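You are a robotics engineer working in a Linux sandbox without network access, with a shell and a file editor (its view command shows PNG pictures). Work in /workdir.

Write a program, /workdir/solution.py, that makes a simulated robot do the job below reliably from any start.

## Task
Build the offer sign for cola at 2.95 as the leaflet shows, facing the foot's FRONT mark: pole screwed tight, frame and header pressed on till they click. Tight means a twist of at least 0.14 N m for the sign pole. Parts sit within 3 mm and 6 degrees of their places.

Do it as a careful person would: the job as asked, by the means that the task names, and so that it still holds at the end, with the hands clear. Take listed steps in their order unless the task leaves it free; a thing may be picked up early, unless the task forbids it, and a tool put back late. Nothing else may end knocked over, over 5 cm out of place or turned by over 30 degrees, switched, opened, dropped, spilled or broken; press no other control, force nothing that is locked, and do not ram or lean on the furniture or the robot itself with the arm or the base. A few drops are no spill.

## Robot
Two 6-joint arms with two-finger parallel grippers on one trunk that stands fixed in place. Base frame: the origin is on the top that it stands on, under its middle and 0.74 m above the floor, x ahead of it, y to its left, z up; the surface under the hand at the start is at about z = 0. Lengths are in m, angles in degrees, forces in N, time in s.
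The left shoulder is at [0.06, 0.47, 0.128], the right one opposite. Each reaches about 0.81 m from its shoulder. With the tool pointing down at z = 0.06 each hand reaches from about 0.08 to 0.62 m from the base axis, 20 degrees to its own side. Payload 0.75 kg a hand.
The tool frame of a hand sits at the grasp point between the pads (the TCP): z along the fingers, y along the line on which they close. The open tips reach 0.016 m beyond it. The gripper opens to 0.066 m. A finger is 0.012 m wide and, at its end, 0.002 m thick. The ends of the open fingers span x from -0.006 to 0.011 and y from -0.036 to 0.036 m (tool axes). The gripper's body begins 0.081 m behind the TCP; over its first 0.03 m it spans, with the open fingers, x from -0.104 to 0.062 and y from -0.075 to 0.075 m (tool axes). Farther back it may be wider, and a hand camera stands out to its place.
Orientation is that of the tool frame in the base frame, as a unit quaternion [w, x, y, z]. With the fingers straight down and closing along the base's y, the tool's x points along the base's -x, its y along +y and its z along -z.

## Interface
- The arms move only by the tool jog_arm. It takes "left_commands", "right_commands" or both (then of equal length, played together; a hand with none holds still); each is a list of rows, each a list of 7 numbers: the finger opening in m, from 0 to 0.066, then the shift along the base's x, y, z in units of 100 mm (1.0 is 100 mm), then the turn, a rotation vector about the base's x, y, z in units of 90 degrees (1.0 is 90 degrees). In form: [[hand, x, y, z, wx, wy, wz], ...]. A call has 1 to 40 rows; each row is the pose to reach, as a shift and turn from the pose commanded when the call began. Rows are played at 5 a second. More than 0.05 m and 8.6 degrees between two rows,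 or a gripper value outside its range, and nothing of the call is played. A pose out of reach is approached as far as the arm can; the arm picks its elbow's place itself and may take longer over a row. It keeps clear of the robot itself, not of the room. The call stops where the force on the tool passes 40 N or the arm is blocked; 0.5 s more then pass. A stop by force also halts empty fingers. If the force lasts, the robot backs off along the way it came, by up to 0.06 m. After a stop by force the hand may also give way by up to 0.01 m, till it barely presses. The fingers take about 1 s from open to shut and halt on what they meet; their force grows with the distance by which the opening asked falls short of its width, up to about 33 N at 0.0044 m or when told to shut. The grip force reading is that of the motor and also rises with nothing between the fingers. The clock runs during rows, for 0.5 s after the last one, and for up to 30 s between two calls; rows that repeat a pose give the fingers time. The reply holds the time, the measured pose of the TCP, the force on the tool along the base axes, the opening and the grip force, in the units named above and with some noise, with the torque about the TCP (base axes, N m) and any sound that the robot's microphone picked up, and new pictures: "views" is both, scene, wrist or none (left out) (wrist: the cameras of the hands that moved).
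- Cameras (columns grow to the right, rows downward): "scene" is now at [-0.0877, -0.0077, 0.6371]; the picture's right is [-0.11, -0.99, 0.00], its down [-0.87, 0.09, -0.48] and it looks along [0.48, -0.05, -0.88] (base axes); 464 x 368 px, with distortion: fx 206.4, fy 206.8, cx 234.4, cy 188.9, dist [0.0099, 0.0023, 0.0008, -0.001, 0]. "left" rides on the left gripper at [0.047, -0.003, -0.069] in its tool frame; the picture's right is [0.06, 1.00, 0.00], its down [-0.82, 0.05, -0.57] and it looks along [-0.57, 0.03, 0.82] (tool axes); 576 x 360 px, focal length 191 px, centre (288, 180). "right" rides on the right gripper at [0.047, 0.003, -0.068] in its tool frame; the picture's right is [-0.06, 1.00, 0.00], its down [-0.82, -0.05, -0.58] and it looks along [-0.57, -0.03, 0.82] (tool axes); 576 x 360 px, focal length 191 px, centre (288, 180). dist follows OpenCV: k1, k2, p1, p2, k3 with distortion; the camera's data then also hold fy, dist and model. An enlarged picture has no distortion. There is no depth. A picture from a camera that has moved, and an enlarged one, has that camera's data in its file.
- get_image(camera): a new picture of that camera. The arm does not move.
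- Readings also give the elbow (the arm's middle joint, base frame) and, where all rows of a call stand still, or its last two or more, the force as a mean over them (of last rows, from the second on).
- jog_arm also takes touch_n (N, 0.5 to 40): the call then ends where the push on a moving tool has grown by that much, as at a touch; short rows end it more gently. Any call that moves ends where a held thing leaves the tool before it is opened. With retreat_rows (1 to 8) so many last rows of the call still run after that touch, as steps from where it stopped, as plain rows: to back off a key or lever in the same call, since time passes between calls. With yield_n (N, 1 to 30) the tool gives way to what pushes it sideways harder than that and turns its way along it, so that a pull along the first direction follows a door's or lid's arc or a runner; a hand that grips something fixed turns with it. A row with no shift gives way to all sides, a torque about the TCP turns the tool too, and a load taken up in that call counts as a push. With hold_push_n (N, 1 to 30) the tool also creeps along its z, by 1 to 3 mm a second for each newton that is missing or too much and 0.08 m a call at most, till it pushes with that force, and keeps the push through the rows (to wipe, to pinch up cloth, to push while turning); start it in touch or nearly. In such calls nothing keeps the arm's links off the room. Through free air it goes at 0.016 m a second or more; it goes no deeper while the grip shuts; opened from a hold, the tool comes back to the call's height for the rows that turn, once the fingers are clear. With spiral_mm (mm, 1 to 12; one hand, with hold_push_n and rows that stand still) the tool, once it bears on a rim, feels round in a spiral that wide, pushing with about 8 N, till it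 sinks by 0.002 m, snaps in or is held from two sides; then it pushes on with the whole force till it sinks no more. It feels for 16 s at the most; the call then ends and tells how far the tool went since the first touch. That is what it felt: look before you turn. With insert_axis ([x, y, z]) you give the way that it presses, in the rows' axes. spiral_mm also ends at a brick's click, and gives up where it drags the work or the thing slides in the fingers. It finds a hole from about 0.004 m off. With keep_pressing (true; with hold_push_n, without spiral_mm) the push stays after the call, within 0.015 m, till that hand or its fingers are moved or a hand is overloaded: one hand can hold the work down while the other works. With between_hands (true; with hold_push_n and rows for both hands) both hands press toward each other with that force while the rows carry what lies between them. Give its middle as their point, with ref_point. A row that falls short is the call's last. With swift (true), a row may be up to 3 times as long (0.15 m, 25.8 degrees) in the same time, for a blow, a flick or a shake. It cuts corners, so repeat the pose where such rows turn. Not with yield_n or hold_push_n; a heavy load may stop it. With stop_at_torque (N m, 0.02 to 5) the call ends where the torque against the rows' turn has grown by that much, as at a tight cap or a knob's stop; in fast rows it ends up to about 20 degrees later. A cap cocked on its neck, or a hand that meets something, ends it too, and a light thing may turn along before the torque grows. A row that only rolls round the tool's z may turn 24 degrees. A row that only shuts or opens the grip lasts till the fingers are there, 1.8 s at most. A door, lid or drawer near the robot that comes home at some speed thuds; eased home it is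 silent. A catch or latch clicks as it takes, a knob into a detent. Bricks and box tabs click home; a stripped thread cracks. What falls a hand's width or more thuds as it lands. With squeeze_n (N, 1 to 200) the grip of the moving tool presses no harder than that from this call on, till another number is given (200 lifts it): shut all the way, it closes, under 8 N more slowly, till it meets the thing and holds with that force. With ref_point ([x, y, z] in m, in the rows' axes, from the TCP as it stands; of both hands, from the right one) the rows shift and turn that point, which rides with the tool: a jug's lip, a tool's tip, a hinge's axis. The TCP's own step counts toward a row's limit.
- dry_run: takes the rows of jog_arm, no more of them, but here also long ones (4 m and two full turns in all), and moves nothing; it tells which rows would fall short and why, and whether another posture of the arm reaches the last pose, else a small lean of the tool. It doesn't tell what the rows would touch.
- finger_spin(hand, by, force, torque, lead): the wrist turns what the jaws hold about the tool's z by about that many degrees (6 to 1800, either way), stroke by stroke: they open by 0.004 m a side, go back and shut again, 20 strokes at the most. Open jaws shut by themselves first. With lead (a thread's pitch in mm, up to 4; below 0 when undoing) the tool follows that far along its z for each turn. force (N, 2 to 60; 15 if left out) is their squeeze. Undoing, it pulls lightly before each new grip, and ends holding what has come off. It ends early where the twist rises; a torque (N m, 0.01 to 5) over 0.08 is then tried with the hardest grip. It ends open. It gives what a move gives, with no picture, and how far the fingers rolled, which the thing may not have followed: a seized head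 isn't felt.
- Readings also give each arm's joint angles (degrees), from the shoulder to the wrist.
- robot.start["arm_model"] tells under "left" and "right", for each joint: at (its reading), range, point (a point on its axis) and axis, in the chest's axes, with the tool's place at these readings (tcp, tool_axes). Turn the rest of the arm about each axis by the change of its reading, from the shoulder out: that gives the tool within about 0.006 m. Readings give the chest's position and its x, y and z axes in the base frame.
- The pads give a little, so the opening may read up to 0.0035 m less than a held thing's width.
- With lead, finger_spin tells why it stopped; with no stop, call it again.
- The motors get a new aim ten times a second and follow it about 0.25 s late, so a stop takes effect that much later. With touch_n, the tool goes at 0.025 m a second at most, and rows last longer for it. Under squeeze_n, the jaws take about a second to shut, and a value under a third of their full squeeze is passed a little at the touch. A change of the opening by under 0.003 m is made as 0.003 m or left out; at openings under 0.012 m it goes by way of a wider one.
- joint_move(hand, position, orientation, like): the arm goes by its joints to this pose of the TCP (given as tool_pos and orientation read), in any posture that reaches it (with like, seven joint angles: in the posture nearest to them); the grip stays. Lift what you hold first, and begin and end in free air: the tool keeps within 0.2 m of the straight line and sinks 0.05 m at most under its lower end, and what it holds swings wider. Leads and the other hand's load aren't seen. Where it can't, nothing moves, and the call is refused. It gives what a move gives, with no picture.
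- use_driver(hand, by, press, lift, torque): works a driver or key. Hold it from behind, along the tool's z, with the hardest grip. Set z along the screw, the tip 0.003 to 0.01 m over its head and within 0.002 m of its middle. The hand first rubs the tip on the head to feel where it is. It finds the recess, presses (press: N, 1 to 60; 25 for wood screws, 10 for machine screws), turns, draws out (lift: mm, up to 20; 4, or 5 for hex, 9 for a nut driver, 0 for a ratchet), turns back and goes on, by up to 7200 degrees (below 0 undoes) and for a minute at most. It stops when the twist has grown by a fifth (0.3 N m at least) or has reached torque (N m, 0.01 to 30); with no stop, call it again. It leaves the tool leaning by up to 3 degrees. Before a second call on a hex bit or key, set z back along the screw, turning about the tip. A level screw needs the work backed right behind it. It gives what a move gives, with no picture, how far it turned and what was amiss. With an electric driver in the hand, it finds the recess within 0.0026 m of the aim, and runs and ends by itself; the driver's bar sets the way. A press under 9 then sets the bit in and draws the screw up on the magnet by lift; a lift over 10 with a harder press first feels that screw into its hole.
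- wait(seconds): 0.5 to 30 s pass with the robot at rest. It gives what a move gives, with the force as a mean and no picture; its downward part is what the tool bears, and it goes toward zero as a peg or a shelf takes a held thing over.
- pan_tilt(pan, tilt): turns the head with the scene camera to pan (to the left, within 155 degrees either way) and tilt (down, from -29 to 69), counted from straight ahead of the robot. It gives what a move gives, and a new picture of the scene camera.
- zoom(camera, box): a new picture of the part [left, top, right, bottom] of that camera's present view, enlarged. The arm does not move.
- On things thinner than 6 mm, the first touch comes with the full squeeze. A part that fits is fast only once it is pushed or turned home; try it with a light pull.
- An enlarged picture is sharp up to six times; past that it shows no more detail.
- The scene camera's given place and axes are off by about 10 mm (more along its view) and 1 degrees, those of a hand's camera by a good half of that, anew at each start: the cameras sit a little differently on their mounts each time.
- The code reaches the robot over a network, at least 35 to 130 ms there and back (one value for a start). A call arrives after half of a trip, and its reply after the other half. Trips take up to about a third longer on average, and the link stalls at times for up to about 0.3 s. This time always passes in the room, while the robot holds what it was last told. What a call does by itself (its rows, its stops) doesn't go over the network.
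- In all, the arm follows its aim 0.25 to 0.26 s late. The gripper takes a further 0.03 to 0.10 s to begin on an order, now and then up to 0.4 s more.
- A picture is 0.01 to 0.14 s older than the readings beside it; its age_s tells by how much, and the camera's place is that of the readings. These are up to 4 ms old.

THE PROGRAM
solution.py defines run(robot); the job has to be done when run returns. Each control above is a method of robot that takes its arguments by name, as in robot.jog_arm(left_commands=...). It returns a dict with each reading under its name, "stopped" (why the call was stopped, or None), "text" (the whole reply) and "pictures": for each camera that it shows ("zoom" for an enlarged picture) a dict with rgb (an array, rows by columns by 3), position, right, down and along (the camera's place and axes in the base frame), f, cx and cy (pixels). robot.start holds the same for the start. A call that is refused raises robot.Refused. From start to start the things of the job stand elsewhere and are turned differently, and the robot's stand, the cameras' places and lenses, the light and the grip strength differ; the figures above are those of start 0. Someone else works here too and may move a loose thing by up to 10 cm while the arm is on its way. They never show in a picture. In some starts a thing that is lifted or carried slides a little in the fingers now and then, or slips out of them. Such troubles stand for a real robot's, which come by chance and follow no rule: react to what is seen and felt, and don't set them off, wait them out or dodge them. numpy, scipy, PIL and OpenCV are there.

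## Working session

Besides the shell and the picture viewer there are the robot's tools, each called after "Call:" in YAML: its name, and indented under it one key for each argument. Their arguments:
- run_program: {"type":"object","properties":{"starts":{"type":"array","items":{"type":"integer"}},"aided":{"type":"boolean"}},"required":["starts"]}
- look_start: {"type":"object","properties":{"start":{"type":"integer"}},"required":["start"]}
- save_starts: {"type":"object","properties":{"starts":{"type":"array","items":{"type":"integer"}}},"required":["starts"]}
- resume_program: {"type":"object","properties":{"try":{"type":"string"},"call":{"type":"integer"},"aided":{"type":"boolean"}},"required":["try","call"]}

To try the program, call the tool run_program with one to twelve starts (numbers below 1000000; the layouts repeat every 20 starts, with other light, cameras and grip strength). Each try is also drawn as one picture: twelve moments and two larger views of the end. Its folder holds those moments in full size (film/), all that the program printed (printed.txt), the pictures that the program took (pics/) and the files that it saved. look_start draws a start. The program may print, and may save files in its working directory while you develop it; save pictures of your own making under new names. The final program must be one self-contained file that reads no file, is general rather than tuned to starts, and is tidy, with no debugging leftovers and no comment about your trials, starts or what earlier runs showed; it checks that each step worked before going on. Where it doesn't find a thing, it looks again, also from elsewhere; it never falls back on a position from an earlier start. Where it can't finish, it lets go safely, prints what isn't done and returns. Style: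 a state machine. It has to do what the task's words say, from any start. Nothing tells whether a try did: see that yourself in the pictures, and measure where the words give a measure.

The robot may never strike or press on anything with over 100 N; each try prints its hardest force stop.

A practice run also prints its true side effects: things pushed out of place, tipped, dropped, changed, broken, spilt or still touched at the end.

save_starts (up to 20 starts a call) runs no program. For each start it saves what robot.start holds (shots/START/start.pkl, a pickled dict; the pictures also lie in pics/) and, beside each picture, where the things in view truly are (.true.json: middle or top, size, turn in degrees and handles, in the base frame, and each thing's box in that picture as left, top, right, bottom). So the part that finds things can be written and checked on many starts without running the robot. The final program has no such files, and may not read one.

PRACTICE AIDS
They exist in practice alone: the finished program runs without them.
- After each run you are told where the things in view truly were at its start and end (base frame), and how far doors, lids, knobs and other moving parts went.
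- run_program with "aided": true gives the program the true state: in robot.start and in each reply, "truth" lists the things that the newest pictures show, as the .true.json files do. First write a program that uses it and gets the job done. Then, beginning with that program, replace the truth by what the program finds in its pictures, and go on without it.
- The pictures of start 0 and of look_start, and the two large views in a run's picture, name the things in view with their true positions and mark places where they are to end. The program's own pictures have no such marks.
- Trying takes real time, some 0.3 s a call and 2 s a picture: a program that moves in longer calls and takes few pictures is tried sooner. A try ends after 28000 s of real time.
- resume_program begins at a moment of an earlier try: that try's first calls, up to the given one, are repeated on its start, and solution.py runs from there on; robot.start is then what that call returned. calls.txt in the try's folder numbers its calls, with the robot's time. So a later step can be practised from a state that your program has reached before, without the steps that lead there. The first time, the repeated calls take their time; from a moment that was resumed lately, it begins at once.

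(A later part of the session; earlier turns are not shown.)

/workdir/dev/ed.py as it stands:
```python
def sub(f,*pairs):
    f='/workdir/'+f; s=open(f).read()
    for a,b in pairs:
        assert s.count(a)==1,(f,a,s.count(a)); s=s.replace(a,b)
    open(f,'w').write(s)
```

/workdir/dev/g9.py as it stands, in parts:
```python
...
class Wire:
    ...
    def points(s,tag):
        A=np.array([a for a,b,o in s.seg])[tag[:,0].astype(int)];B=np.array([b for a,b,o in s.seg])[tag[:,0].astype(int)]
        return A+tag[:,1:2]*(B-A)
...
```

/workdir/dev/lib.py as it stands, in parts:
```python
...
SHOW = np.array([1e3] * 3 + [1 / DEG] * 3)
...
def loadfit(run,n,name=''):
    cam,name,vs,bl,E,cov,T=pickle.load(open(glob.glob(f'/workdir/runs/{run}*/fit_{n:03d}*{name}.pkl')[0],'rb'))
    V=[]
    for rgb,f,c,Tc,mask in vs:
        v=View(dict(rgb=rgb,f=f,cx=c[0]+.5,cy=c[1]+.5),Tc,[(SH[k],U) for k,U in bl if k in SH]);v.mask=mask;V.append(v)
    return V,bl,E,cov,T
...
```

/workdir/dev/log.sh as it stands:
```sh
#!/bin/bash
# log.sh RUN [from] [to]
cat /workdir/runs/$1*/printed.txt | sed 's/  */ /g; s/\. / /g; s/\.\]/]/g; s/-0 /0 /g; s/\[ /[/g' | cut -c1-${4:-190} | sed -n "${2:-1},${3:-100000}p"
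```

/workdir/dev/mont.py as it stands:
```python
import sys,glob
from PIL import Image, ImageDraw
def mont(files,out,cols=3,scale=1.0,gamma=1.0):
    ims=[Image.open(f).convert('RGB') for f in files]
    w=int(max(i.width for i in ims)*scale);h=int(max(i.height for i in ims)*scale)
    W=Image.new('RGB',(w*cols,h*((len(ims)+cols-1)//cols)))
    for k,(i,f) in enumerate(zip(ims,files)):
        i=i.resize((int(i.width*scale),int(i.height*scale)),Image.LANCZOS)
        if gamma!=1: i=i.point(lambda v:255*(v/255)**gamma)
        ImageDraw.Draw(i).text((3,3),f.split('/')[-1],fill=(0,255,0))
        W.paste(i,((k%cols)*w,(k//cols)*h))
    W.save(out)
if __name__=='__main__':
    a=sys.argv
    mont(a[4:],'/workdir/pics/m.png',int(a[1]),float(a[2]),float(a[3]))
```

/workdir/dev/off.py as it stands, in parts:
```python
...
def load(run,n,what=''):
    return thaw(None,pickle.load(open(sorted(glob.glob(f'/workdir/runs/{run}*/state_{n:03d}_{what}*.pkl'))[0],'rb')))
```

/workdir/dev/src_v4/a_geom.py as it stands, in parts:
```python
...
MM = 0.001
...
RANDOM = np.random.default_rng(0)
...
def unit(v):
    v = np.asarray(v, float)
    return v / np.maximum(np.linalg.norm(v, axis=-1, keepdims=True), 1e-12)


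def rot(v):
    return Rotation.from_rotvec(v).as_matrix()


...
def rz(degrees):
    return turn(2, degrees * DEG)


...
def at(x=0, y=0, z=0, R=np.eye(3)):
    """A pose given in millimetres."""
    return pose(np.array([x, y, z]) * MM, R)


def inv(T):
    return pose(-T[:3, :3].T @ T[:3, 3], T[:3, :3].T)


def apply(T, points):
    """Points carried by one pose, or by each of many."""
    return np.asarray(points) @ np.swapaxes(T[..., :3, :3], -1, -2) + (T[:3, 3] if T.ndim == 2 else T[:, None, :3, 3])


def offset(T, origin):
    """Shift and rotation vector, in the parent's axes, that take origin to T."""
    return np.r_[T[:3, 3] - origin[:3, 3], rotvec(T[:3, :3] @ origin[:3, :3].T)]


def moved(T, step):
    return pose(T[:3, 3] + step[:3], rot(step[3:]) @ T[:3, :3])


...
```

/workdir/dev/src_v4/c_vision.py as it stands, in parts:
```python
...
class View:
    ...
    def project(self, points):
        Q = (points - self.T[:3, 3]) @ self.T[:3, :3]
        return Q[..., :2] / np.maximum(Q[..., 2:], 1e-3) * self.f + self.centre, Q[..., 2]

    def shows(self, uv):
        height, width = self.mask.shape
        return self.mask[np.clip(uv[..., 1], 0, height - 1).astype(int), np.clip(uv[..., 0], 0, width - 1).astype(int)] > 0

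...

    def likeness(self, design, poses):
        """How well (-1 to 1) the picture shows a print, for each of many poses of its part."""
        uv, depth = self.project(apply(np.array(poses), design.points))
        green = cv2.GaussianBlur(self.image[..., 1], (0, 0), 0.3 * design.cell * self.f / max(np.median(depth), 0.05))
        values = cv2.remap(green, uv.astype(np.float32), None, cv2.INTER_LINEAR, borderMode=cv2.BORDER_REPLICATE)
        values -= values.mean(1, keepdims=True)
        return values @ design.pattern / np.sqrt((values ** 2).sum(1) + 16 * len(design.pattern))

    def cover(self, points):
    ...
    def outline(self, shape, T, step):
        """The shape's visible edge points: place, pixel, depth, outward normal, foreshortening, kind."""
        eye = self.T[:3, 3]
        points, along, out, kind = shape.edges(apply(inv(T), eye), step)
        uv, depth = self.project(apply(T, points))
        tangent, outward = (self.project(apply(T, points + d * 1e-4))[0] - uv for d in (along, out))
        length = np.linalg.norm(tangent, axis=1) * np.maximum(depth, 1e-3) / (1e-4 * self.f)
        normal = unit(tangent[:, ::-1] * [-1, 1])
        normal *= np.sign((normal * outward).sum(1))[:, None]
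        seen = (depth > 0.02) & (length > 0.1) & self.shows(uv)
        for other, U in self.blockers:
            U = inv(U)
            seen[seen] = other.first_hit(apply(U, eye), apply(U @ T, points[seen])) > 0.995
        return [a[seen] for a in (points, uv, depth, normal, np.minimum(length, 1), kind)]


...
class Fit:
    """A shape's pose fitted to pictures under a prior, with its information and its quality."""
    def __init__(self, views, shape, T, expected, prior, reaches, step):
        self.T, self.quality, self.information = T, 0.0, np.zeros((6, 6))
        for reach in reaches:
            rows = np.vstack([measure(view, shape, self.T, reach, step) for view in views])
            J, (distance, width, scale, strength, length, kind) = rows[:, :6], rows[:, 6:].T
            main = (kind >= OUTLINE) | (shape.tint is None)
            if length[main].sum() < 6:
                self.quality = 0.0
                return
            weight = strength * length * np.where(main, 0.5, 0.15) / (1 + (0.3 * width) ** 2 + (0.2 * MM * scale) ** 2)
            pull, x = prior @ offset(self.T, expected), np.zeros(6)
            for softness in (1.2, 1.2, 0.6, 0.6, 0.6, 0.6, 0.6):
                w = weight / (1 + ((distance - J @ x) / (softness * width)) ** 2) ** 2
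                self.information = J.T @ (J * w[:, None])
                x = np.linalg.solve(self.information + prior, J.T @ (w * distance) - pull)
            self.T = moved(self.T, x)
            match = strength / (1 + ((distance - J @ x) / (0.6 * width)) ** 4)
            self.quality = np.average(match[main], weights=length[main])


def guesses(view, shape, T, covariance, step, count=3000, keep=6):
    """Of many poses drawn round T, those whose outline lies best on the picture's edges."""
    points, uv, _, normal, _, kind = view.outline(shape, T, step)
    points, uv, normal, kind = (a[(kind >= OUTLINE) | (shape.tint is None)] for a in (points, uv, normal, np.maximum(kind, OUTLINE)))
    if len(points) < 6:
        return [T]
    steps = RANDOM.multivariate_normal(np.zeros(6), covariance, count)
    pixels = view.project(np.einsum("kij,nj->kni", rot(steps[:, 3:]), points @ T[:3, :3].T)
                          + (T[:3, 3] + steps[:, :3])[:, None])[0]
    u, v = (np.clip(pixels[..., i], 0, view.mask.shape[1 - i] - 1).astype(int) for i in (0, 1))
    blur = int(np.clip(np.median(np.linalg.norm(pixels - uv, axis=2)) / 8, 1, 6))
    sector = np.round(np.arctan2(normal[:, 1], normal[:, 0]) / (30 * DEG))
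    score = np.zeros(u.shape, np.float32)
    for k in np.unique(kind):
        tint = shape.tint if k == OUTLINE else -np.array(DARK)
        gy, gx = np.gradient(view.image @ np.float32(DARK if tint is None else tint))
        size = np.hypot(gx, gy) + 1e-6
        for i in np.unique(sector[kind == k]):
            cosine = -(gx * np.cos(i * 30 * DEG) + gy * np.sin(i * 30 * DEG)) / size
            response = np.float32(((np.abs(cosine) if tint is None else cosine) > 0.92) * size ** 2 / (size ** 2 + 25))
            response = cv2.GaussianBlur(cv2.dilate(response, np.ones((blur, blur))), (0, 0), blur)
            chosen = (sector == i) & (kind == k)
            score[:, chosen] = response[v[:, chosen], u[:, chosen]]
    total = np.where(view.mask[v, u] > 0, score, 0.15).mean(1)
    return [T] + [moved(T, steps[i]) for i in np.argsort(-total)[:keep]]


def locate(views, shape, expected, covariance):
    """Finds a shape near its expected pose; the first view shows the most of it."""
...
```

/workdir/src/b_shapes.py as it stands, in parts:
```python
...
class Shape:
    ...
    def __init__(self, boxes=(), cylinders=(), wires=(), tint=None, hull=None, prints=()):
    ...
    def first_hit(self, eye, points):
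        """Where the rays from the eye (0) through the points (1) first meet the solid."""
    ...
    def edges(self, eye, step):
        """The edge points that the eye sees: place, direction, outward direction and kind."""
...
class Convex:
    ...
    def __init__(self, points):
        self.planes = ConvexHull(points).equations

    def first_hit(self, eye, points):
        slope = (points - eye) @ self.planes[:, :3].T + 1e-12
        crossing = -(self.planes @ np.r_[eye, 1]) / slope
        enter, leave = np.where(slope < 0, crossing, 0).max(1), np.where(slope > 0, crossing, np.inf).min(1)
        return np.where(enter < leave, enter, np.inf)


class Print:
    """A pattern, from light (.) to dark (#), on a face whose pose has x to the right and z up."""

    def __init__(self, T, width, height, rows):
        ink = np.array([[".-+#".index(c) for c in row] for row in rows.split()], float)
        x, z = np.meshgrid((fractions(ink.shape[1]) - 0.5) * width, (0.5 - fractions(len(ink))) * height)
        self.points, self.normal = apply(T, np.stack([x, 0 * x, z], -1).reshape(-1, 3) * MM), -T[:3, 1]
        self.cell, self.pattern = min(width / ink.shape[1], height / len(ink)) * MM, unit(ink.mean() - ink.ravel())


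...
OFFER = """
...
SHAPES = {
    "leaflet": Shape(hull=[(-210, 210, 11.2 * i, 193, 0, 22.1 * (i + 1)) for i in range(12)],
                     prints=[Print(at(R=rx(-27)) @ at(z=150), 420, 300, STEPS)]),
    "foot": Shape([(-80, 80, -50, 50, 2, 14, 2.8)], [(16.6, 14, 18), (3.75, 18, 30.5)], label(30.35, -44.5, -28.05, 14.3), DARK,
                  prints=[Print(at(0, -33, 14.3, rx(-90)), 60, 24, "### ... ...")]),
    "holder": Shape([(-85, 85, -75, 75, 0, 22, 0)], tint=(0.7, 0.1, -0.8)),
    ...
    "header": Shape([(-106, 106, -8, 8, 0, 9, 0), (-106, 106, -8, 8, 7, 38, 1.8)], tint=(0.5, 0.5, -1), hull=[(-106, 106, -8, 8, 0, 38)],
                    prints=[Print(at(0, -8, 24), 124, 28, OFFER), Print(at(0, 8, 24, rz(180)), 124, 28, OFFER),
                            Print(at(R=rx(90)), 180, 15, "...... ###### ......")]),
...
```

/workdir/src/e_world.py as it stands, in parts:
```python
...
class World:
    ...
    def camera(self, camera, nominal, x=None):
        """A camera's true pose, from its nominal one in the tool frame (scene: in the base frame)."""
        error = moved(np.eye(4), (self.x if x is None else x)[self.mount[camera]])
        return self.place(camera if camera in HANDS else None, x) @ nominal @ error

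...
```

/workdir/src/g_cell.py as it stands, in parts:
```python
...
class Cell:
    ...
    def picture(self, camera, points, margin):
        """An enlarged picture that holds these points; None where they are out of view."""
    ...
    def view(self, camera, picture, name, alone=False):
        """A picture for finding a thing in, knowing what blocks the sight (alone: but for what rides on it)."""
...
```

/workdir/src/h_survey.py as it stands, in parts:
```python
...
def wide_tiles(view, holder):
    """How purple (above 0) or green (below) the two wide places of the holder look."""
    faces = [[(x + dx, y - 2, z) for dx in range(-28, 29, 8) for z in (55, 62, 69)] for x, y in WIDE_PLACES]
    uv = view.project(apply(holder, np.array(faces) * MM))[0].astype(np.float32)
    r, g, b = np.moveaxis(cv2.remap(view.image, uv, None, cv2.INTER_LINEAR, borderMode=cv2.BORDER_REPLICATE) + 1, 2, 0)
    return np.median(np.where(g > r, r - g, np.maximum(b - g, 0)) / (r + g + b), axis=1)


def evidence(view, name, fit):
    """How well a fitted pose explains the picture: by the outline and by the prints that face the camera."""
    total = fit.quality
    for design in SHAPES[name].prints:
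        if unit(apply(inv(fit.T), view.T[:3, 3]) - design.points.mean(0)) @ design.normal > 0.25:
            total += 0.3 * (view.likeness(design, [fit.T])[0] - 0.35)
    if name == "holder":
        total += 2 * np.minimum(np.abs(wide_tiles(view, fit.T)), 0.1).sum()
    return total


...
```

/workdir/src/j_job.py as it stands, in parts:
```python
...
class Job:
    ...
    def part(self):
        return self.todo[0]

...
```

```bash
cd /workdir && bash dev/log.sh 028_start36 1 100000 170 | awk '/== pick header/{f=1} f' | tail -90
```

```text
 #563 left sees header: q 0.97 off [0.1 -0.1 0.1 -0.1 0 0 ] chi 0 
 there? False [1.4 -10 -27.7 1.2 0.2 -0.4]
 #566 arrive left: [-1.2 -10 -0.6] [1.2 -1.6 -1.1] [1.1 0 0.9 0 0.3 -0.1]
 #568 left sees header: q 0.95 off [0.2 0 -0.4 0 0 0 ] chi 0 
 there? True [1 -0.2 0.9 0 0.2 -0.1]
 #570 left shut on 37.1 force 33.4
 #571 jog_arm t=980.0 stopped=stopped in row 6 (left hand): the held thing left the tool; the commanded pose is now the measured one | 
Setback in pick: the left arm was stopped.
== recover header #571 t=980.0 cpu=109 
== survey header #574 t=986.6 cpu=109 
 #577 scene sees header: q 0.93 off [0 0 -1.1 0.3 -0.1 0 ] chi 1 
 examined header by scene: best 1.24 next 0.87 at [373.7 283.4 6.9] z [1 -0.1 0 ]
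== pick header #577 t=986.6 cpu=111 left pad [65 3.5 19 ] z [0 -1 0] x [1 0 0] open 58
 #580 left sees header: q 0.98 off [0 0 -0.1 -0.3 0 0 ] chi 0 
 examined header by left: best 1.14 next 0.90 at [373.5 282.1 7.9] z [1 -0.1 0 ]
 #583 left sees header: q 0.95 off [0.3 -0.3 0 0.1 0 0 ] chi 0 
 there? False [1.4 1.9 -26.8 -1.5 -1.3 0.7]
 #585 arrive left: [3.1 0.7 1.3] [1.2 0.7 1 -0.7 -0.7 0 ]
 #587 left sees header: q 0.94 off [0.1 -0.2 0.1 0 -0.1 -0.1] chi 0 
 there? True [1.4 0.4 1.4 -0.7 -0.7 0 ]
 #589 left shut on 37.1 force 32.8
 #592 left sees header: q 0.93 off [-0.1 0.4 0.7 -0.4 0.1 -0.2] chi 0 
== hand_over header #592 t=1009.7 cpu=112 right pad [-60 0 11] z [0 0 1] x [1 0 0] open 36
 #595 left sees header: q 0.60 off [-0.7 -1.7 -1.6 0.3 1.6 -1.7] chi 2 
 #599 right sees header: q 0.97 off [3.1 -0.3 -1.5 0.1 0.3 -0.8] chi 1 
 #602 right sees header: q 0.96 off [0 -0.2 0.1 0 0 0.1] chi 0 
 there? False [4.4 -2.2 -25.4 0.5 0.4 -0.1]
 #606 arrive right: [5.1 -3.8 3.6] [-0.1 -1.1 -0.7] [-1.8 -0.6 -0.5] [1 0.5 1.3 0.1 0.1 -0.2]
 #608 right sees header: q 0.94 off [-0.2 -0.7 -0.1 0 0.2 0.1] chi 1 
 there? True [1.1 0.9 1.9 -0.1 -0.2 -0.1]
 #610 right shut on 14.9 force 32.8
 #614 right sees header: q 0.76 off [-0.3 -0.8 1 -0.3 -0.6 -0.8] chi 1 
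== hand_over header #614 t=1046.5 cpu=113 left pad [0 0 27] z [-0.3 0 -1 ] x [-1 0 0.3] open 36
 #618 right sees header: q 0.79 off [0.5 -1.1 0.6 -0.2 0 0.1] chi 0 
 #622 left sees header: q 0.94 off [6.8 -1.2 6.8 1.1 0.4 -1 ] chi 3 
 #625 left sees header: q 0.90 off [-0.2 2.3 -2.4 0.4 0.1 0.5] chi 2 
 there? False [-4.8 12.1 -28.1 -3 -0.5 0 ]
 #629 arrive left: [-4.9 15.9 -4.2] [-0.4 -1.2 0.4] [0.3 -1.3 0.8] [0.1 -0.1 1 0 0 -0.1]
 #631 left sees header: q 0.93 off [1.5 0.3 1.6 -0.4 0.2 0.4] chi 1 
 there? False [2.3 -1.9 -0.4 -0.2 0.1 0.4]
 #632 arrive left: [0.2 0.4 1.3 -0.1 0.2 0 ]
 #634 left sees header: q 0.93 off [0.7 0.1 0.6 -0.1 0 0.1] chi 0 
 there? True [0.4 0.4 1.7 0 0.3 0.1]
 #636 left shut on 14.9 force 33.6
 #640 left sees header: q 0.83 off [0.4 0.5 0.1 -0.5 0.1 0.3] chi 1 
== mount header #641 t=1099.5 cpu=115 left pad [-1 -0.2 26 ] z [-0.3 0 -1 ] x [-1 0 0.3] open 36
 #647 left sees foot: q 0.91 off [4.4 4.5 0 0.3 -0.2 0.1] chi 1 
 #647 left sees frame: q 0.00 off [0 0 0 0 0 0] chi 0 REJECTED
 #647 left sees header: q 0.84 off [1.7 -0.4 1.2 -0.3 -1.2 0 ] chi 1 
 #650 right sees foot: q 0.00 off [0 0 0 0 0 0] chi 0 REJECTED
 #650 right sees frame: q 0.90 off [-5.2 0.8 1.8 0.5 0.5 -0.1] chi 1 
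 #650 right sees header: q 0.39 off [1.3 2.4 2.8 -0.2 1.8 0 ] chi 7 REJECTED
 frame on foot [0.2 0.1 0.6 -0.1 0 -0.3]
 #650 MISPLACED [5.4 -2.3 46 -1.7 -1.4 -1.7] in hand [1.1 0.1 -0.7 0.1 0.4 -0.1]
 #653 arrive left: [4.7 -8.1 -6.1] [0.7 -1.3 -0.6] [0.6 -0.4 -1.4 -0.3 -0.2 -0.1]
 #654 arrive left: [-0.5 -0.4 -0.1 0.1 -0.1 -0.1]
 #657 left sees foot: q 0.97 off [0 -0.5 -0.1 0 0 0 ] chi 0 
 #657 left sees frame: q 0.00 off [0 0 0 0 0 0] chi 0 REJECTED
 #657 left sees header: q 0.85 off [1 -0.2 0.7 0 -0.1 0 ] chi 0 
 #660 right sees foot: q 0.00 off [0 0 0 0 0 0] chi 0 REJECTED
 #660 right sees frame: q 0.87 off [0.1 -0.3 -0.2 0.1 0 -0.1] chi 3 
 #660 right sees header: q 0.51 off [7.8 -0.7 2 0.4 2 0.4] chi 18 
 frame on foot [0.2 0.1 0.5 -0.1 0.1 -0.4]
 #660 MISPLACED [-8.3 -1.4 16.3 0 -2 0.1] in hand [6.5 0.1 -0.9 0.1 -0.6 -0.1]
 there? False [-8.3 -1.4 1.3 0 -2 0.1]
 #663 arrive left: [0.9 -1 -0.7] [0.9 -0.1 -0.1] [-0.1 -0.3 0 0 -0.1 -0.3]
 #666 left sees foot: q 0.97 off [-0.1 0.3 0.3 0.1 0.1 0.1] chi 0 
 #666 left sees frame: q 0.00 off [0 0 0 0 0 0] chi 0 REJECTED
 #666 left sees header: q 0.83 off [-0.9 0.2 -0.6 -0.1 -0.3 0 ] chi 1 
 #669 right sees foot: q 0.00 off [0 0 0 0 0 0] chi 0 REJECTED
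 #669 right sees frame: q 0.86 off [0 0 -0.1 0 0 -0.1] chi 1 
 #669 right sees header: q 0.53 off [0.3 0.4 8.9 -0.1 -0.3 0.1] chi 2 SLID from q 0.42
 frame on foot [0.3 0.1 0.5 -0.1 0.1 -0.4]
 #669 MISPLACED [0.2 -0.3 23.1 0 0.2 -0.3] in hand [8.6 0.1 -9.4 0.2 -0.2 -0.1]
 there? True [0.2 -0.3 8.1 0 0.2 -0.3]
 #671 arrive left: [-0.8 -0.5 -0.2] [0.3 -0.1 0.3 0.1 0 -0.1]
 #672 jog_arm t=1151.8 stopped=None | heard: snap
 #672 push -6: off [0 -0.4 10.9 -1.4 -0.5 -0.2] F [-1.9, 1.8, 26.1]
== press header #672 t=1151.8 cpu=119 
== check header #675 t=1156.0 cpu=119 
 #678 left sees foot: q 0.98 off [-0.4 0 0.6 0 0.2 0.1] chi 0 
 #678 left sees frame: q 0.23 off [0.2 0.7 0.4 -0.4 0.1 0.2] chi 2 REJECTED
 #678 left sees header: q 0.97 off [-0.2 0 -0.1 -0.1 -0.4 0.1] chi 0 
 #681 right sees foot: q 0.00 off [0 0 0 0 0 0] chi 0 REJECTED
 #681 right sees frame: q 0.85 off [0.2 -0.3 -0.2 0 0 -0.1] chi 1 
 #681 right sees header: q 0.54 off [0.3 0.3 0.3 0.1 0.1 -0.1] chi 1 
 frame on foot [0.3 0.1 0.5 -0.1 0.1 -0.3]
 #681 MISPLACED [0 -0.1 0.4 0 -0.1 0 ] [0 -0.1 0.4 0 -0.1 0 ]
== finish #681 t=1159.1 cpu=121 
The sign is built.
```

```bash
cd /workdir && R=runs/028_start36 && python3 dev/mont.py 1 1.0 1.0 $R/fit_650_right_header.jpg $R/fit_660_right_header.jpg $R/fit_669_right_header.jpg $R/fit_681_right_header.jpg
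```

```text
(no output)
```

View /workdir/pics/m.png

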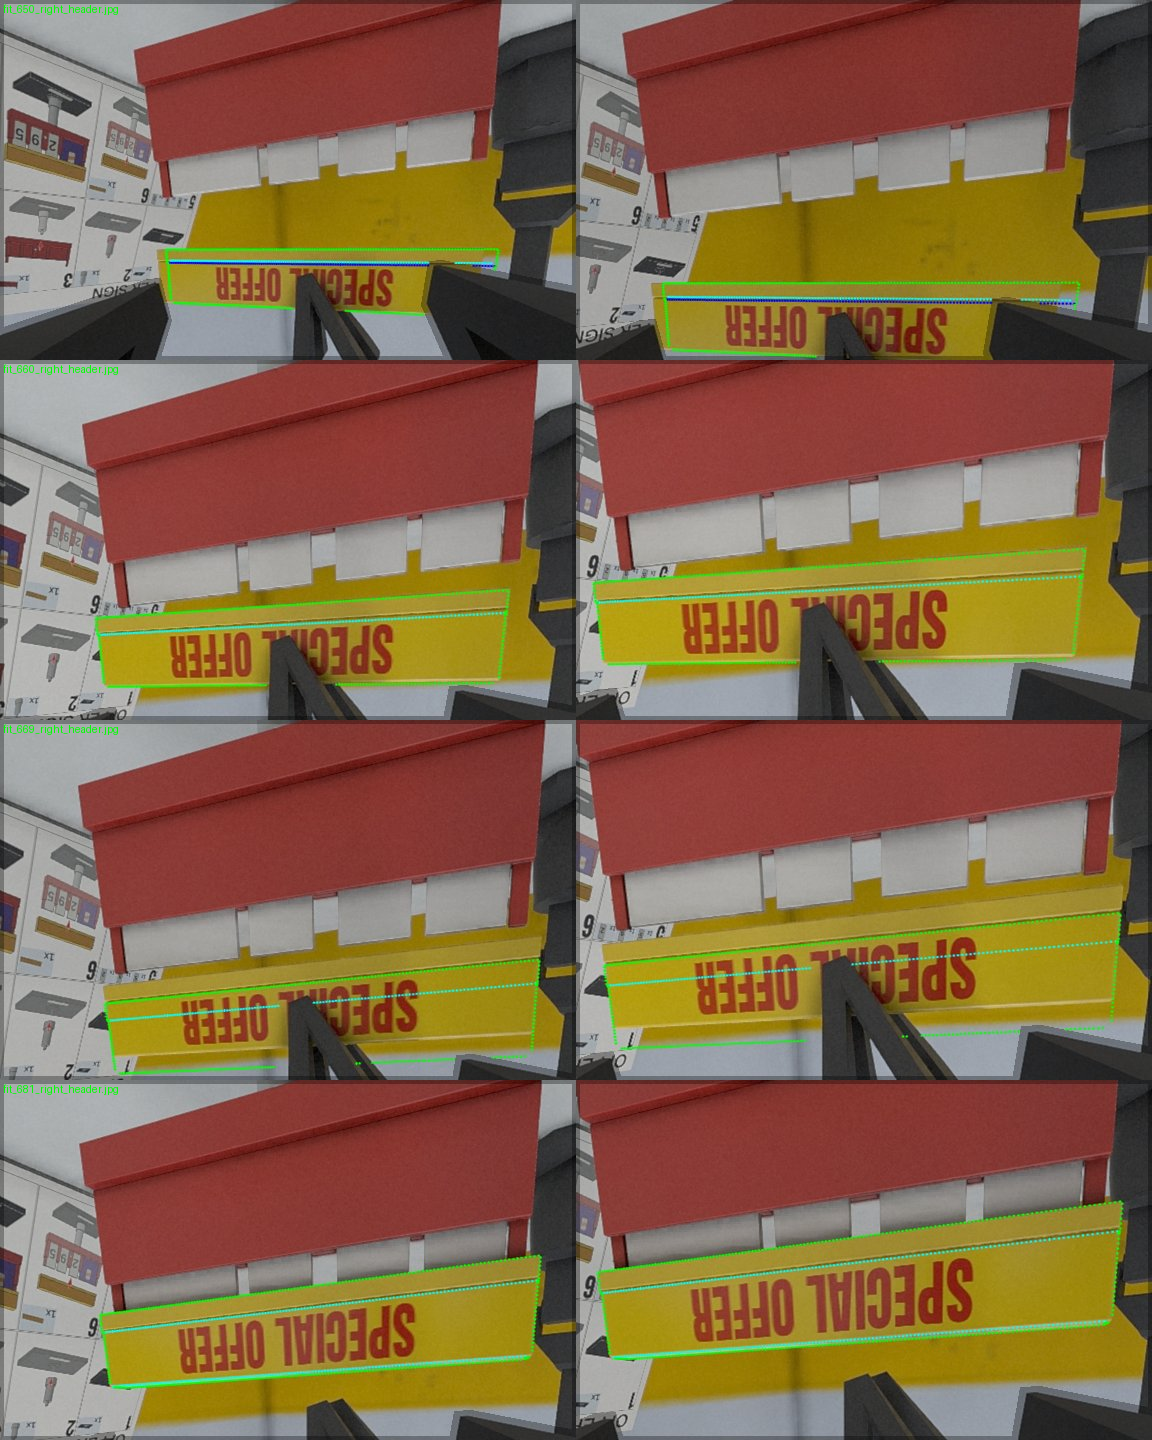

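```bash
cd /workdir && export OMP_NUM_THREADS=1 OPENBLAS_NUM_THREADS=1 && cat > dev/t_head.py <<'EOF'
exec(open('/workdir/dev/lib.py').read())
import re
files=sorted(glob.glob('/workdir/runs/02[0-9]*/fit_*_header.pkl'))
print(len(files))
for f in files:
    run=f.split('/')[-2]; n=int(re.search(r'fit_(\d+)',f)[1])
    cam=pickle.load(open(f,'rb'))[0]
    V,bl,E,cov,T=loadfit(run,n,'header')
    sh=SHAPES['header']
    fit=Fit(V,sh,T,E,np.linalg.inv(cov),np.array([.5,.3])*MM,2*MM)
    L=[]
    for d in sh.prints[:2]:
        c=unit(apply(inv(T),V[0].T[:3,3])-d.points.mean(0))@d.normal
        if c>.25: L.append((round(c,2),round(V[0].likeness(d,[T])[0],2), round(V[0].shows(V[0].project(apply(T,d.points))[0]).mean(),2)))
    if L and T[2,3]>.1: print(run,n,cam,'q %.2f'%fit.quality,*['c %.2f L %.2f vis %.2f'%l for l in L])
EOF
python3 dev/t_head.py
```

```text
249
023_start0 465 left q 0.69 c 0.90 L 0.44 vis 0.44
023_start0 486 left q 0.75 c 0.83 L 0.17 vis 1.00
023_start0 495 left q 0.54 c 0.83 L 0.37 vis 1.00
023_start0 501 left q 0.57 c 0.85 L 0.40 vis 1.00
023_start0 507 left q 0.58 c 0.84 L 0.41 vis 1.00
023_start0 512 left q 0.59 c 0.85 L 0.43 vis 1.00
023_start0 517 left q 0.61 c 0.85 L 0.43 vis 1.00
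023_start0 527 left q 0.64 c 0.85 L 0.79 vis 1.00
023_start13 468 right q 0.51 c 0.99 L 0.69 vis 1.00
023_start13 477 right q 0.56 c 1.00 L 0.70 vis 1.00
023_start13 482 right q 0.56 c 1.00 L 0.71 vis 1.00
023_start13 488 right q 0.56 c 1.00 L 0.71 vis 1.00
023_start13 496 right q 0.56 c 1.00 L 0.71 vis 1.00
023_start13 501 right q 0.61 c 1.00 L 0.71 vis 1.00
023_start13 507 right q 0.57 c 1.00 L 0.70 vis 1.00
023_start13 512 right q 0.56 c 1.00 L 0.70 vis 1.00
023_start13 517 right q 0.56 c 1.00 L 0.71 vis 1.00
023_start13 522 right q 0.62 c 1.00 L 0.70 vis 1.00
023_start13 531 right q 0.63 c 1.00 L 0.95 vis 1.00
024_start22 595 right q 0.64 c 0.91 L 0.24 vis 0.99
024_start22 604 right q 0.10 c 0.95 L 0.18 vis 1.00
024_start22 612 right q 0.80 c 0.95 L 0.79 vis 1.00
024_start22 618 right q 0.64 c 0.95 L 0.78 vis 1.00
024_start22 623 right q 0.64 c 0.94 L 0.76 vis 1.00
024_start22 632 right q 0.73 c 0.95 L 0.93 vis 1.00
024_start26 572 left q 0.83 c 0.96 L -0.18 vis 0.00
024_start26 595 left q 0.80 c 0.94 L 0.44 vis 1.00
024_start26 602 left q 0.57 c 0.96 L 0.62 vis 1.00
024_start26 607 left q 0.57 c 0.95 L 0.63 vis 1.00
024_start26 612 left q 0.58 c 0.95 L 0.64 vis 1.00
024_start26 617 left q 0.57 c 0.95 L 0.64 vis 1.00
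024_start26 626 left q 0.82 c 0.95 L 0.91 vis 1.00
024_start35 494 left q 0.83 c 0.96 L -0.23 vis 0.00
024_start35 515 left q 0.64 c 0.98 L 0.63 vis 1.00
024_start35 522 left q 0.66 c 0.99 L 0.54 vis 1.00
024_start35 527 left q 0.66 c 0.99 L 0.52 vis 1.00
024_start35 532 left q 0.66 c 0.99 L 0.52 vis 1.00
024_start35 538 left q 0.66 c 0.99 L 0.52 vis 1.00
024_start35 543 left q 0.80 c 0.99 L 0.56 vis 1.00
024_start35 549 left q 0.65 c 0.99 L 0.56 vis 1.00
024_start35 554 left q 0.65 c 0.99 L 0.55 vis 1.00
024_start35 559 left q 0.75 c 0.99 L 0.62 vis 1.00
024_start35 569 left q 0.77 c 0.99 L 0.90 vis 1.00
024_start36 1004 right q 0.54 c 0.99 L 0.76 vis 1.00
024_start36 1014 right q 0.41 c 0.99 L 0.90 vis 1.00
024_start36 893 left q 0.83 c 0.54 L 0.50 vis 1.00
024_start36 935 right q 0.44 c 1.00 L 0.63 vis 1.00
024_start36 947 right q 0.49 c 0.99 L 0.72 vis 1.00
024_start36 952 right q 0.40 c 0.99 L 0.76 vis 1.00
024_start36 960 right q 0.39 c 0.99 L 0.75 vis 1.00
024_start36 966 right q 0.38 c 0.99 L 0.73 vis 1.00
024_start36 971 right q 0.49 c 0.99 L 0.74 vis 1.00
024_start36 977 right q 0.44 c 0.99 L 0.49 vis 1.00
024_start36 985 right q 0.43 c 0.99 L 0.76 vis 1.00
024_start36 993 right q 0.26 c 0.99 L 0.64 vis 1.00
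024_start36 999 right q 0.40 c 0.99 L 0.76 vis 1.00
028_start21 517 right q 0.76 c 0.92 L 0.69 vis 1.00
028_start21 531 right q 0.46 c 0.95 L 0.74 vis 1.00
028_start21 540 right q 0.77 c 0.95 L 0.71 vis 1.00
028_start21 551 right q 0.82 c 0.95 L 0.93 vis 1.00
028_start29 537 right q 0.71 c 1.00 L 0.63 vis 1.00
028_start29 546 right q 0.55 c 1.00 L 0.22 vis 1.00
028_start29 562 right q 0.69 c 1.00 L 0.95 vis 1.00
028_start30 681 right q 0.83 c 0.97 L 0.53 vis 0.83
028_start30 692 right q 0.61 c 0.99 L 0.70 vis 0.98
028_start30 706 right q 0.84 c 0.99 L 0.72 vis 1.00
028_start30 718 right q 0.90 c 0.99 L 0.94 vis 1.00
028_start36 595 left q 0.60 c 0.50 L 0.64 vis 1.00
028_start36 650 right q 0.38 c 0.97 L 0.22 vis 1.00
028_start36 660 right q 0.48 c 0.94 L 0.76 vis 1.00
028_start36 669 right q 0.48 c 0.96 L 0.36 vis 1.00
028_start36 681 right q 0.54 c 0.95 L 0.90 vis 1.00
```

```bash
cd /workdir && python3 dev/mont.py 1 1.0 1.0 runs/028_start29/fit_543_left_header.jpg runs/028_start29/fit_546_right_header.jpg runs/023_start0/fit_495_left_header.jpg runs/024_start35/fit_522_left_header.jpg; bash dev/log.sh 028_start29 1 100000 170 | awk '/== mount header/{f=1} f' | grep -v REJECTED
```

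```text
== mount header #528 t=959.2 cpu=106 left pad [-0.9 0.1 26.2] z [0.3 0 -1 ] x [-1 0 -0.3] open 36
 #534 left sees foot: q 0.90 off [0.3 0 2.6 -0.6 -0.4 -0.4] chi 1 
 #534 left sees header: q 0.78 off [-0.2 0.2 0.3 0.3 0.4 -0.1] chi 0 
 #537 right sees frame: q 0.81 off [2.3 -1.7 -0.6 0.3 0.3 0.2] chi 1 
 #537 right sees header: q 0.73 off [-2.4 4.8 2.4 0.2 -1.5 -0.4] chi 9 
 frame on foot [0 -0.1 0.4 0 0 0.2]
 #537 MISPLACED [0.8 -6.3 46.9 -0.5 0.9 -1.3] in hand [1.9 0.5 -3.4 -1 -0.3 0.4]
 #539 arrive left: [2.4 -3.9 -3.7] [0 -0.5 -1.8 -0.3 0.4 0.1]
 #540 arrive left: [0.6 0.3 -1.1 -0.1 0.5 0.1]
 #543 left sees foot: q 0.97 off [0.4 -0.4 -0.1 -0.1 0.1 0.2] chi 1 
 #543 left sees header: q 0.83 off [0.6 -0.4 -7.7 -0.1 -0.3 -0.1] chi 33 
 #546 right sees frame: q 0.70 off [-0.2 -0.6 -0.2 0.1 0 0 ] chi 4 
 #546 right sees header: q 0.58 off [-0.9 -0.5 2.7 -0.3 -0.5 0 ] chi 7 
 frame on foot [0 -0.1 0.3 0 0 0.2]
 #546 MISPLACED [0.4 0.7 14 0 -0.3 -0.1] in hand [1.4 0.5 -2.6 -1 -1 0.4]
 there? True [0.4 0.7 -1 0 -0.3 -0.1]
 #552 arrive left: [0.4 -0.9 0.4] [0.3 -1.1 1 ] [-0.7 -0.4 1.4] [1.3 0.5 -1.3] [0.7 0.3 -0.7] [-0.5 0 0.8 -0.1 0 -0.1]
 #553 jog_arm t=1005.5 stopped=None | heard: snap
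 #553 push -6: off [1.2 0.8 8.8 -1 -0.4 -0.2] F [1.2, -0.6, 22.6]
== press header #553 t=1005.5 cpu=108 
== check header #556 t=1009.9 cpu=108 
 #559 left sees foot: q 0.97 off [0 0 0.7 -0.1 0.1 0 ] chi 0 
 #559 left sees header: q 0.98 off [0.8 -0.1 0.7 0 0.2 -0.2] chi 1 
 #562 right sees frame: q 0.78 off [-0.4 -0.2 0 0.1 0 0.1] chi 0 
 #562 right sees header: q 0.69 off [0.1 0 -0.3 -0.7 0.5 -0.1] chi 3 
 frame on foot [0 -0.1 0.3 0 0 0.2]
 #562 MISPLACED [0.2 0 0 -0.8 0 -0.2] [0.2 0 0 -0.8 0 -0.2]
== finish #562 t=1012.8 cpu=109 
The sign is built.
```

View /workdir/pics/m.png

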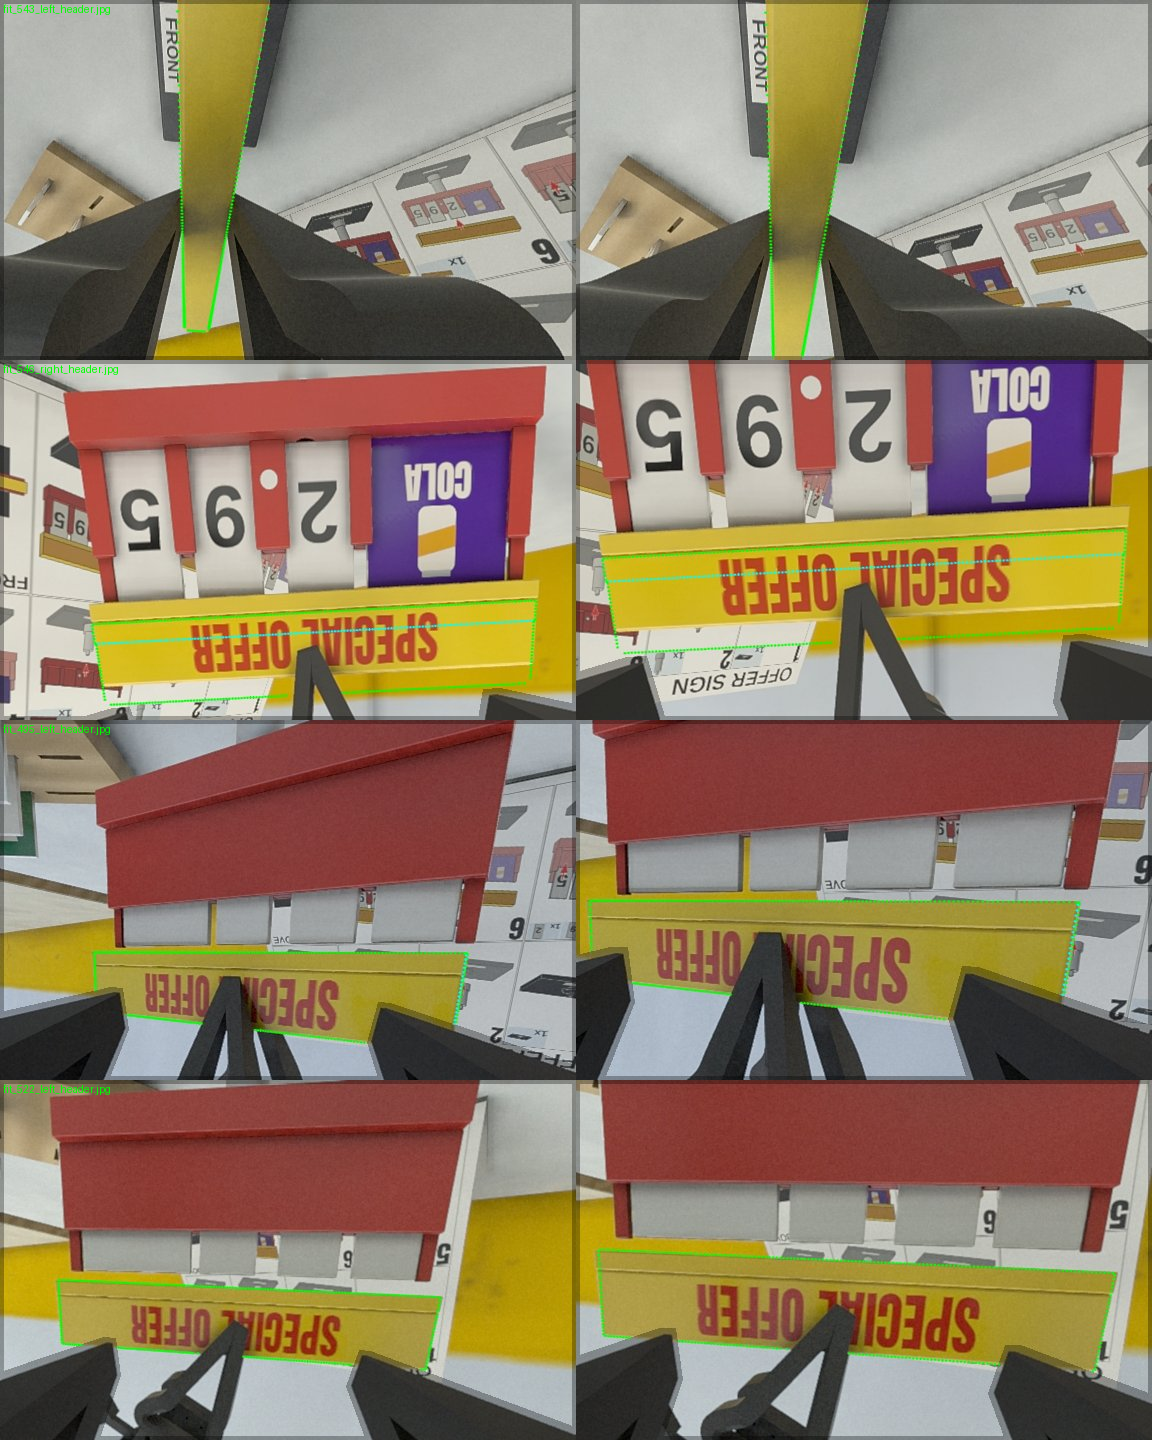

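```bash
cd /workdir && export OMP_NUM_THREADS=1 OPENBLAS_NUM_THREADS=1 && rm -rf dev/src_v5 && cp -r src dev/src_v5 && cat dev/ed.py && cat > /tmp/e.py <<'EOF'
exec(open('/workdir/dev/ed.py').read())
sub('src/b_shapes.py',
("""        self.cell, self.pattern = min(width / ink.shape[1], height / len(ink)) * MM, unit(ink.mean() - ink.ravel())
""","""        self.cell, self.ink = min(width / ink.shape[1], height / len(ink)) * MM, ink.ravel()
"""))
sub('src/c_vision.py',
('''    def likeness(self, design, poses):
        """How well (-1 to 1) the picture shows a print, for each of many poses of its part."""
        uv, depth = self.project(apply(np.array(poses), design.points))
''','''    def sees(self, points):
        """Which of these points lie in the picture and behind no other thing."""
        uv, depth = self.project(points)
        seen = (depth > 0.02) & self.shows(uv)
        for other, T in self.blockers:
            seen[seen] = other.first_hit(apply(inv(T), self.T[:3, 3]), apply(inv(T), points[seen])) > 0.995
        return seen

    def likeness(self, design, poses, cells=slice(None)):
        """How well (-1 to 1) the picture shows a print, or some of its cells, for each of many poses of its part."""
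        uv, depth = self.project(apply(np.array(poses), design.points[cells]))
'''),
('''        return values @ design.pattern / np.sqrt((values ** 2).sum(1) + 16 * len(design.pattern))
''','''        ink = design.ink[cells]
        return values @ unit(ink.mean() - ink) / np.sqrt((values ** 2).sum(1) + 16 * len(ink))

    def credit(self, shape, poses):
        """What the prints that show at the first of these poses of a shape speak for each, or against it."""
        total = np.zeros(len(poses))
        for design in shape.prints:
            if unit(apply(inv(poses[0]), self.T[:3, 3]) - design.points.mean(0)) @ design.normal > 0.25:
                cells = self.sees(apply(poses[0], design.points))
                if cells.mean() > 0.6:
                    total += design.weight * (self.likeness(design, poses, cells) - 0.35)
        return total
'''),
('''        eye = self.T[:3, 3]
        points, along, out, kind = shape.edges(apply(inv(T), eye), step)
''','''        points, along, out, kind = shape.edges(apply(inv(T), self.T[:3, 3]), step)
'''),
('''        seen = (depth > 0.02) & (length > 0.1) & self.shows(uv)
        for other, U in self.blockers:
            U = inv(U)
            seen[seen] = other.first_hit(apply(U, eye), apply(U @ T, points[seen])) > 0.995
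''','''        seen = (length > 0.1) & self.sees(apply(T, points))
'''),
('''            self.quality = np.average(match[main], weights=length[main])
''','''            self.quality = np.average(match[main], weights=length[main])
        self.quality += views[0].credit(shape, [self.T])[0]
'''),
('''    """Of many poses drawn round T, those whose outline lies best on the picture's edges."""''',
 '''    """Of many poses drawn round T, those whose outline and prints agree best with the picture."""'''),
('''    steps = RANDOM.multivariate_normal(np.zeros(6), covariance, count)
    pixels = view.project(np.einsum("kij,nj->kni", rot(steps[:, 3:]), points @ T[:3, :3].T)
                          + (T[:3, 3] + steps[:, :3])[:, None])[0]
''','''    steps = np.vstack([np.zeros(6), RANDOM.multivariate_normal(np.zeros(6), covariance, count)])
    poses = np.tile(T, (len(steps), 1, 1))
    poses[:, :3, :3], poses[:, :3, 3] = rot(steps[:, 3:]) @ T[:3, :3], T[:3, 3] + steps[:, :3]
    pixels = view.project(apply(poses, points))[0]
'''),
('''    total = np.where(view.mask[v, u] > 0, score, 0.15).mean(1)
    return [T] + [moved(T, steps[i]) for i in np.argsort(-total)[:keep]]
''','''    total = np.where(view.mask[v, u] > 0, score, 0.15).mean(1) + view.credit(shape, poses)
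    return [T, *poses[np.argsort(-total)[:keep]]]
'''))
sub('src/b_shapes.py',
('''    def __init__(self, T, width, height, rows):
        ink =''','''    def __init__(self, T, width, height, rows, weight=0.3):
        ink ='''),
("""        self.cell, self.ink = min(width / ink.shape[1], height / len(ink)) * MM, ink.ravel()
""","""        self.cell, self.ink, self.weight = min(width / ink.shape[1], height / len(ink)) * MM, ink.ravel(), weight
"""),
("Print(at(0, -8, 24), 124, 28, OFFER), Print(at(0, 8, 24, rz(180)), 124, 28, OFFER)","Print(at(0, -8, 24), 124, 28, OFFER, 0.5), Print(at(0, 8, 24, rz(180)), 124, 28, OFFER, 0.5)"))
sub('src/h_survey.py',
('''    """How well a fitted pose explains the picture: by the outline and by the prints that face the camera."""
    total = fit.quality
    for design in SHAPES[name].prints:
        if unit(apply(inv(fit.T), view.T[:3, 3]) - design.points.mean(0)) @ design.normal > 0.25:
            total += 0.3 * (view.likeness(design, [fit.T])[0] - 0.35)
    if name == "holder":
        total += 2 * np.minimum(np.abs(wide_tiles(view, fit.T)), 0.1).sum()
    return total
''','''    """How well a fitted pose explains the picture. The holder's way round shows in the colours of its wide tiles."""
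    return fit.quality + (2 * np.minimum(np.abs(wide_tiles(view, fit.T)), 0.1).sum() if name == "holder" else 0)
'''))
EOF
python3 /tmp/e.py
cat > dev/t_refit.py <<'EOF'
"""t_refit.py RUNPAT NAMES: refits stored views, lists those that differ"""
exec(open('/workdir/dev/lib.py').read())
import re
pat,names=sys.argv[1],sys.argv[2].split(',')
t0=time.time();cnt=0
for name in names:
  for f in sorted(glob.glob(f'/workdir/runs/{pat}*/fit_*_{name}.pkl')):
    run=f.split('/')[-2]; n=int(re.search(r'fit_(\d+)',f)[1])
    cam=pickle.load(open(f,'rb'))[0]
    V,bl,E,cov,T=loadfit(run,n,name)
    sh=SHAPES[name]
    if V[0].credit(sh,[T])[0]==0: continue
    fit=locate(V,sh,E,cov);cnt+=1
    e=offset(inv(T)@fit.T,np.eye(4))*SHOW
    if np.abs(e).max()>1.0 or fit.quality<.6 or V[0].credit(sh,[fit.T])[0]<.02: print(run,n,cam,name,'q %.2f credit %.2f old credit %.2f'%(fit.quality,V[0].credit(sh,[fit.T])[0],V[0].credit(sh,[T])[0]),e.round(1))
print(cnt,time.time()-t0)
EOF
python3 dev/t_refit.py 028 header,two,nine,five & python3 dev/t_refit.py 024 header > /tmp/o2; wait; cat /tmp/o2
```

```text
def sub(f,*pairs):
    f='/workdir/'+f; s=open(f).read()
    for a,b in pairs:
        assert s.count(a)==1,(f,a,s.count(a)); s=s.replace(a,b)
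    open(f,'w').write(s)
028_start29 546 right header q 0.88 credit 0.24 old credit -0.06 [ 0.1 -0.5 -9.1 -0.4  0.   0.2]
028_start36 650 right header q 0.32 credit -0.07 old credit -0.07 [ 0. -0.  0.  0. -0.  0.]
028_start36 669 right header q 0.61 credit 0.21 old credit 0.01 [-0.2 -0.3 -8.8  0.8 -0.2 -0.2]
31 9.171001195907593
024_start22 15 scene header q 1.25 credit 0.28 old credit 0.29 [ 0.3 -0.7  1.3 -0.6  0.4  0.3]
024_start22 595 right header q 0.60 credit -0.04 old credit -0.05 [-0.4 -1.2  0.2 -2.1 -0.   0. ]
024_start22 604 right header q 0.05 credit -0.05 old credit -0.09 [-0.1 -0.1 -1.1  0.  -0.6  0. ]
024_start26 595 left header q 0.67 credit -0.12 old credit 0.04 [ 1.8 -1.6  0.1 -0.9  0.  -0.2]
024_start35 14 scene header q 1.33 credit 0.38 old credit 0.42 [-1.   1.  -0.1 -0.6  0.2  0.4]
024_start35 515 left header q 0.78 credit 0.14 old credit 0.14 [ 0.1  1.   0.4  1.9  0.1 -0.1]
024_start36 1004 right header q 0.75 credit 0.22 old credit 0.20 [-1.  -1.5 -0.1 -1.9  0.  -0.1]
024_start36 935 right header q 0.31 credit -0.06 old credit 0.14 [ 2.4  0.1  0.1 -0.2  0.1  0.3]
024_start36 966 right header q 0.60 credit 0.22 old credit 0.19 [-0.7 -0.2 -0.1  0.1  0.1 -0.2]
024_start36 977 right header q 0.47 credit 0.15 old credit 0.07 [-0.6  0.3  0.9  0.4  0.6 -0.1]
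024_start36 993 right header q 0.62 credit 0.22 old credit 0.14 [-1.2 -1.8  1.3 -1.5 -0.8  0. ]
46 12.877797365188599
```

```bash
cd /workdir && python3 dev/mont.py 1 1.0 1.0 runs/024_start22/fit_595_right_header.jpg runs/024_start22/fit_604_right_header.jpg runs/024_start26/fit_595_left_header.jpg runs/024_start36/fit_935_right_header.jpg
```

```text
(no output)
```

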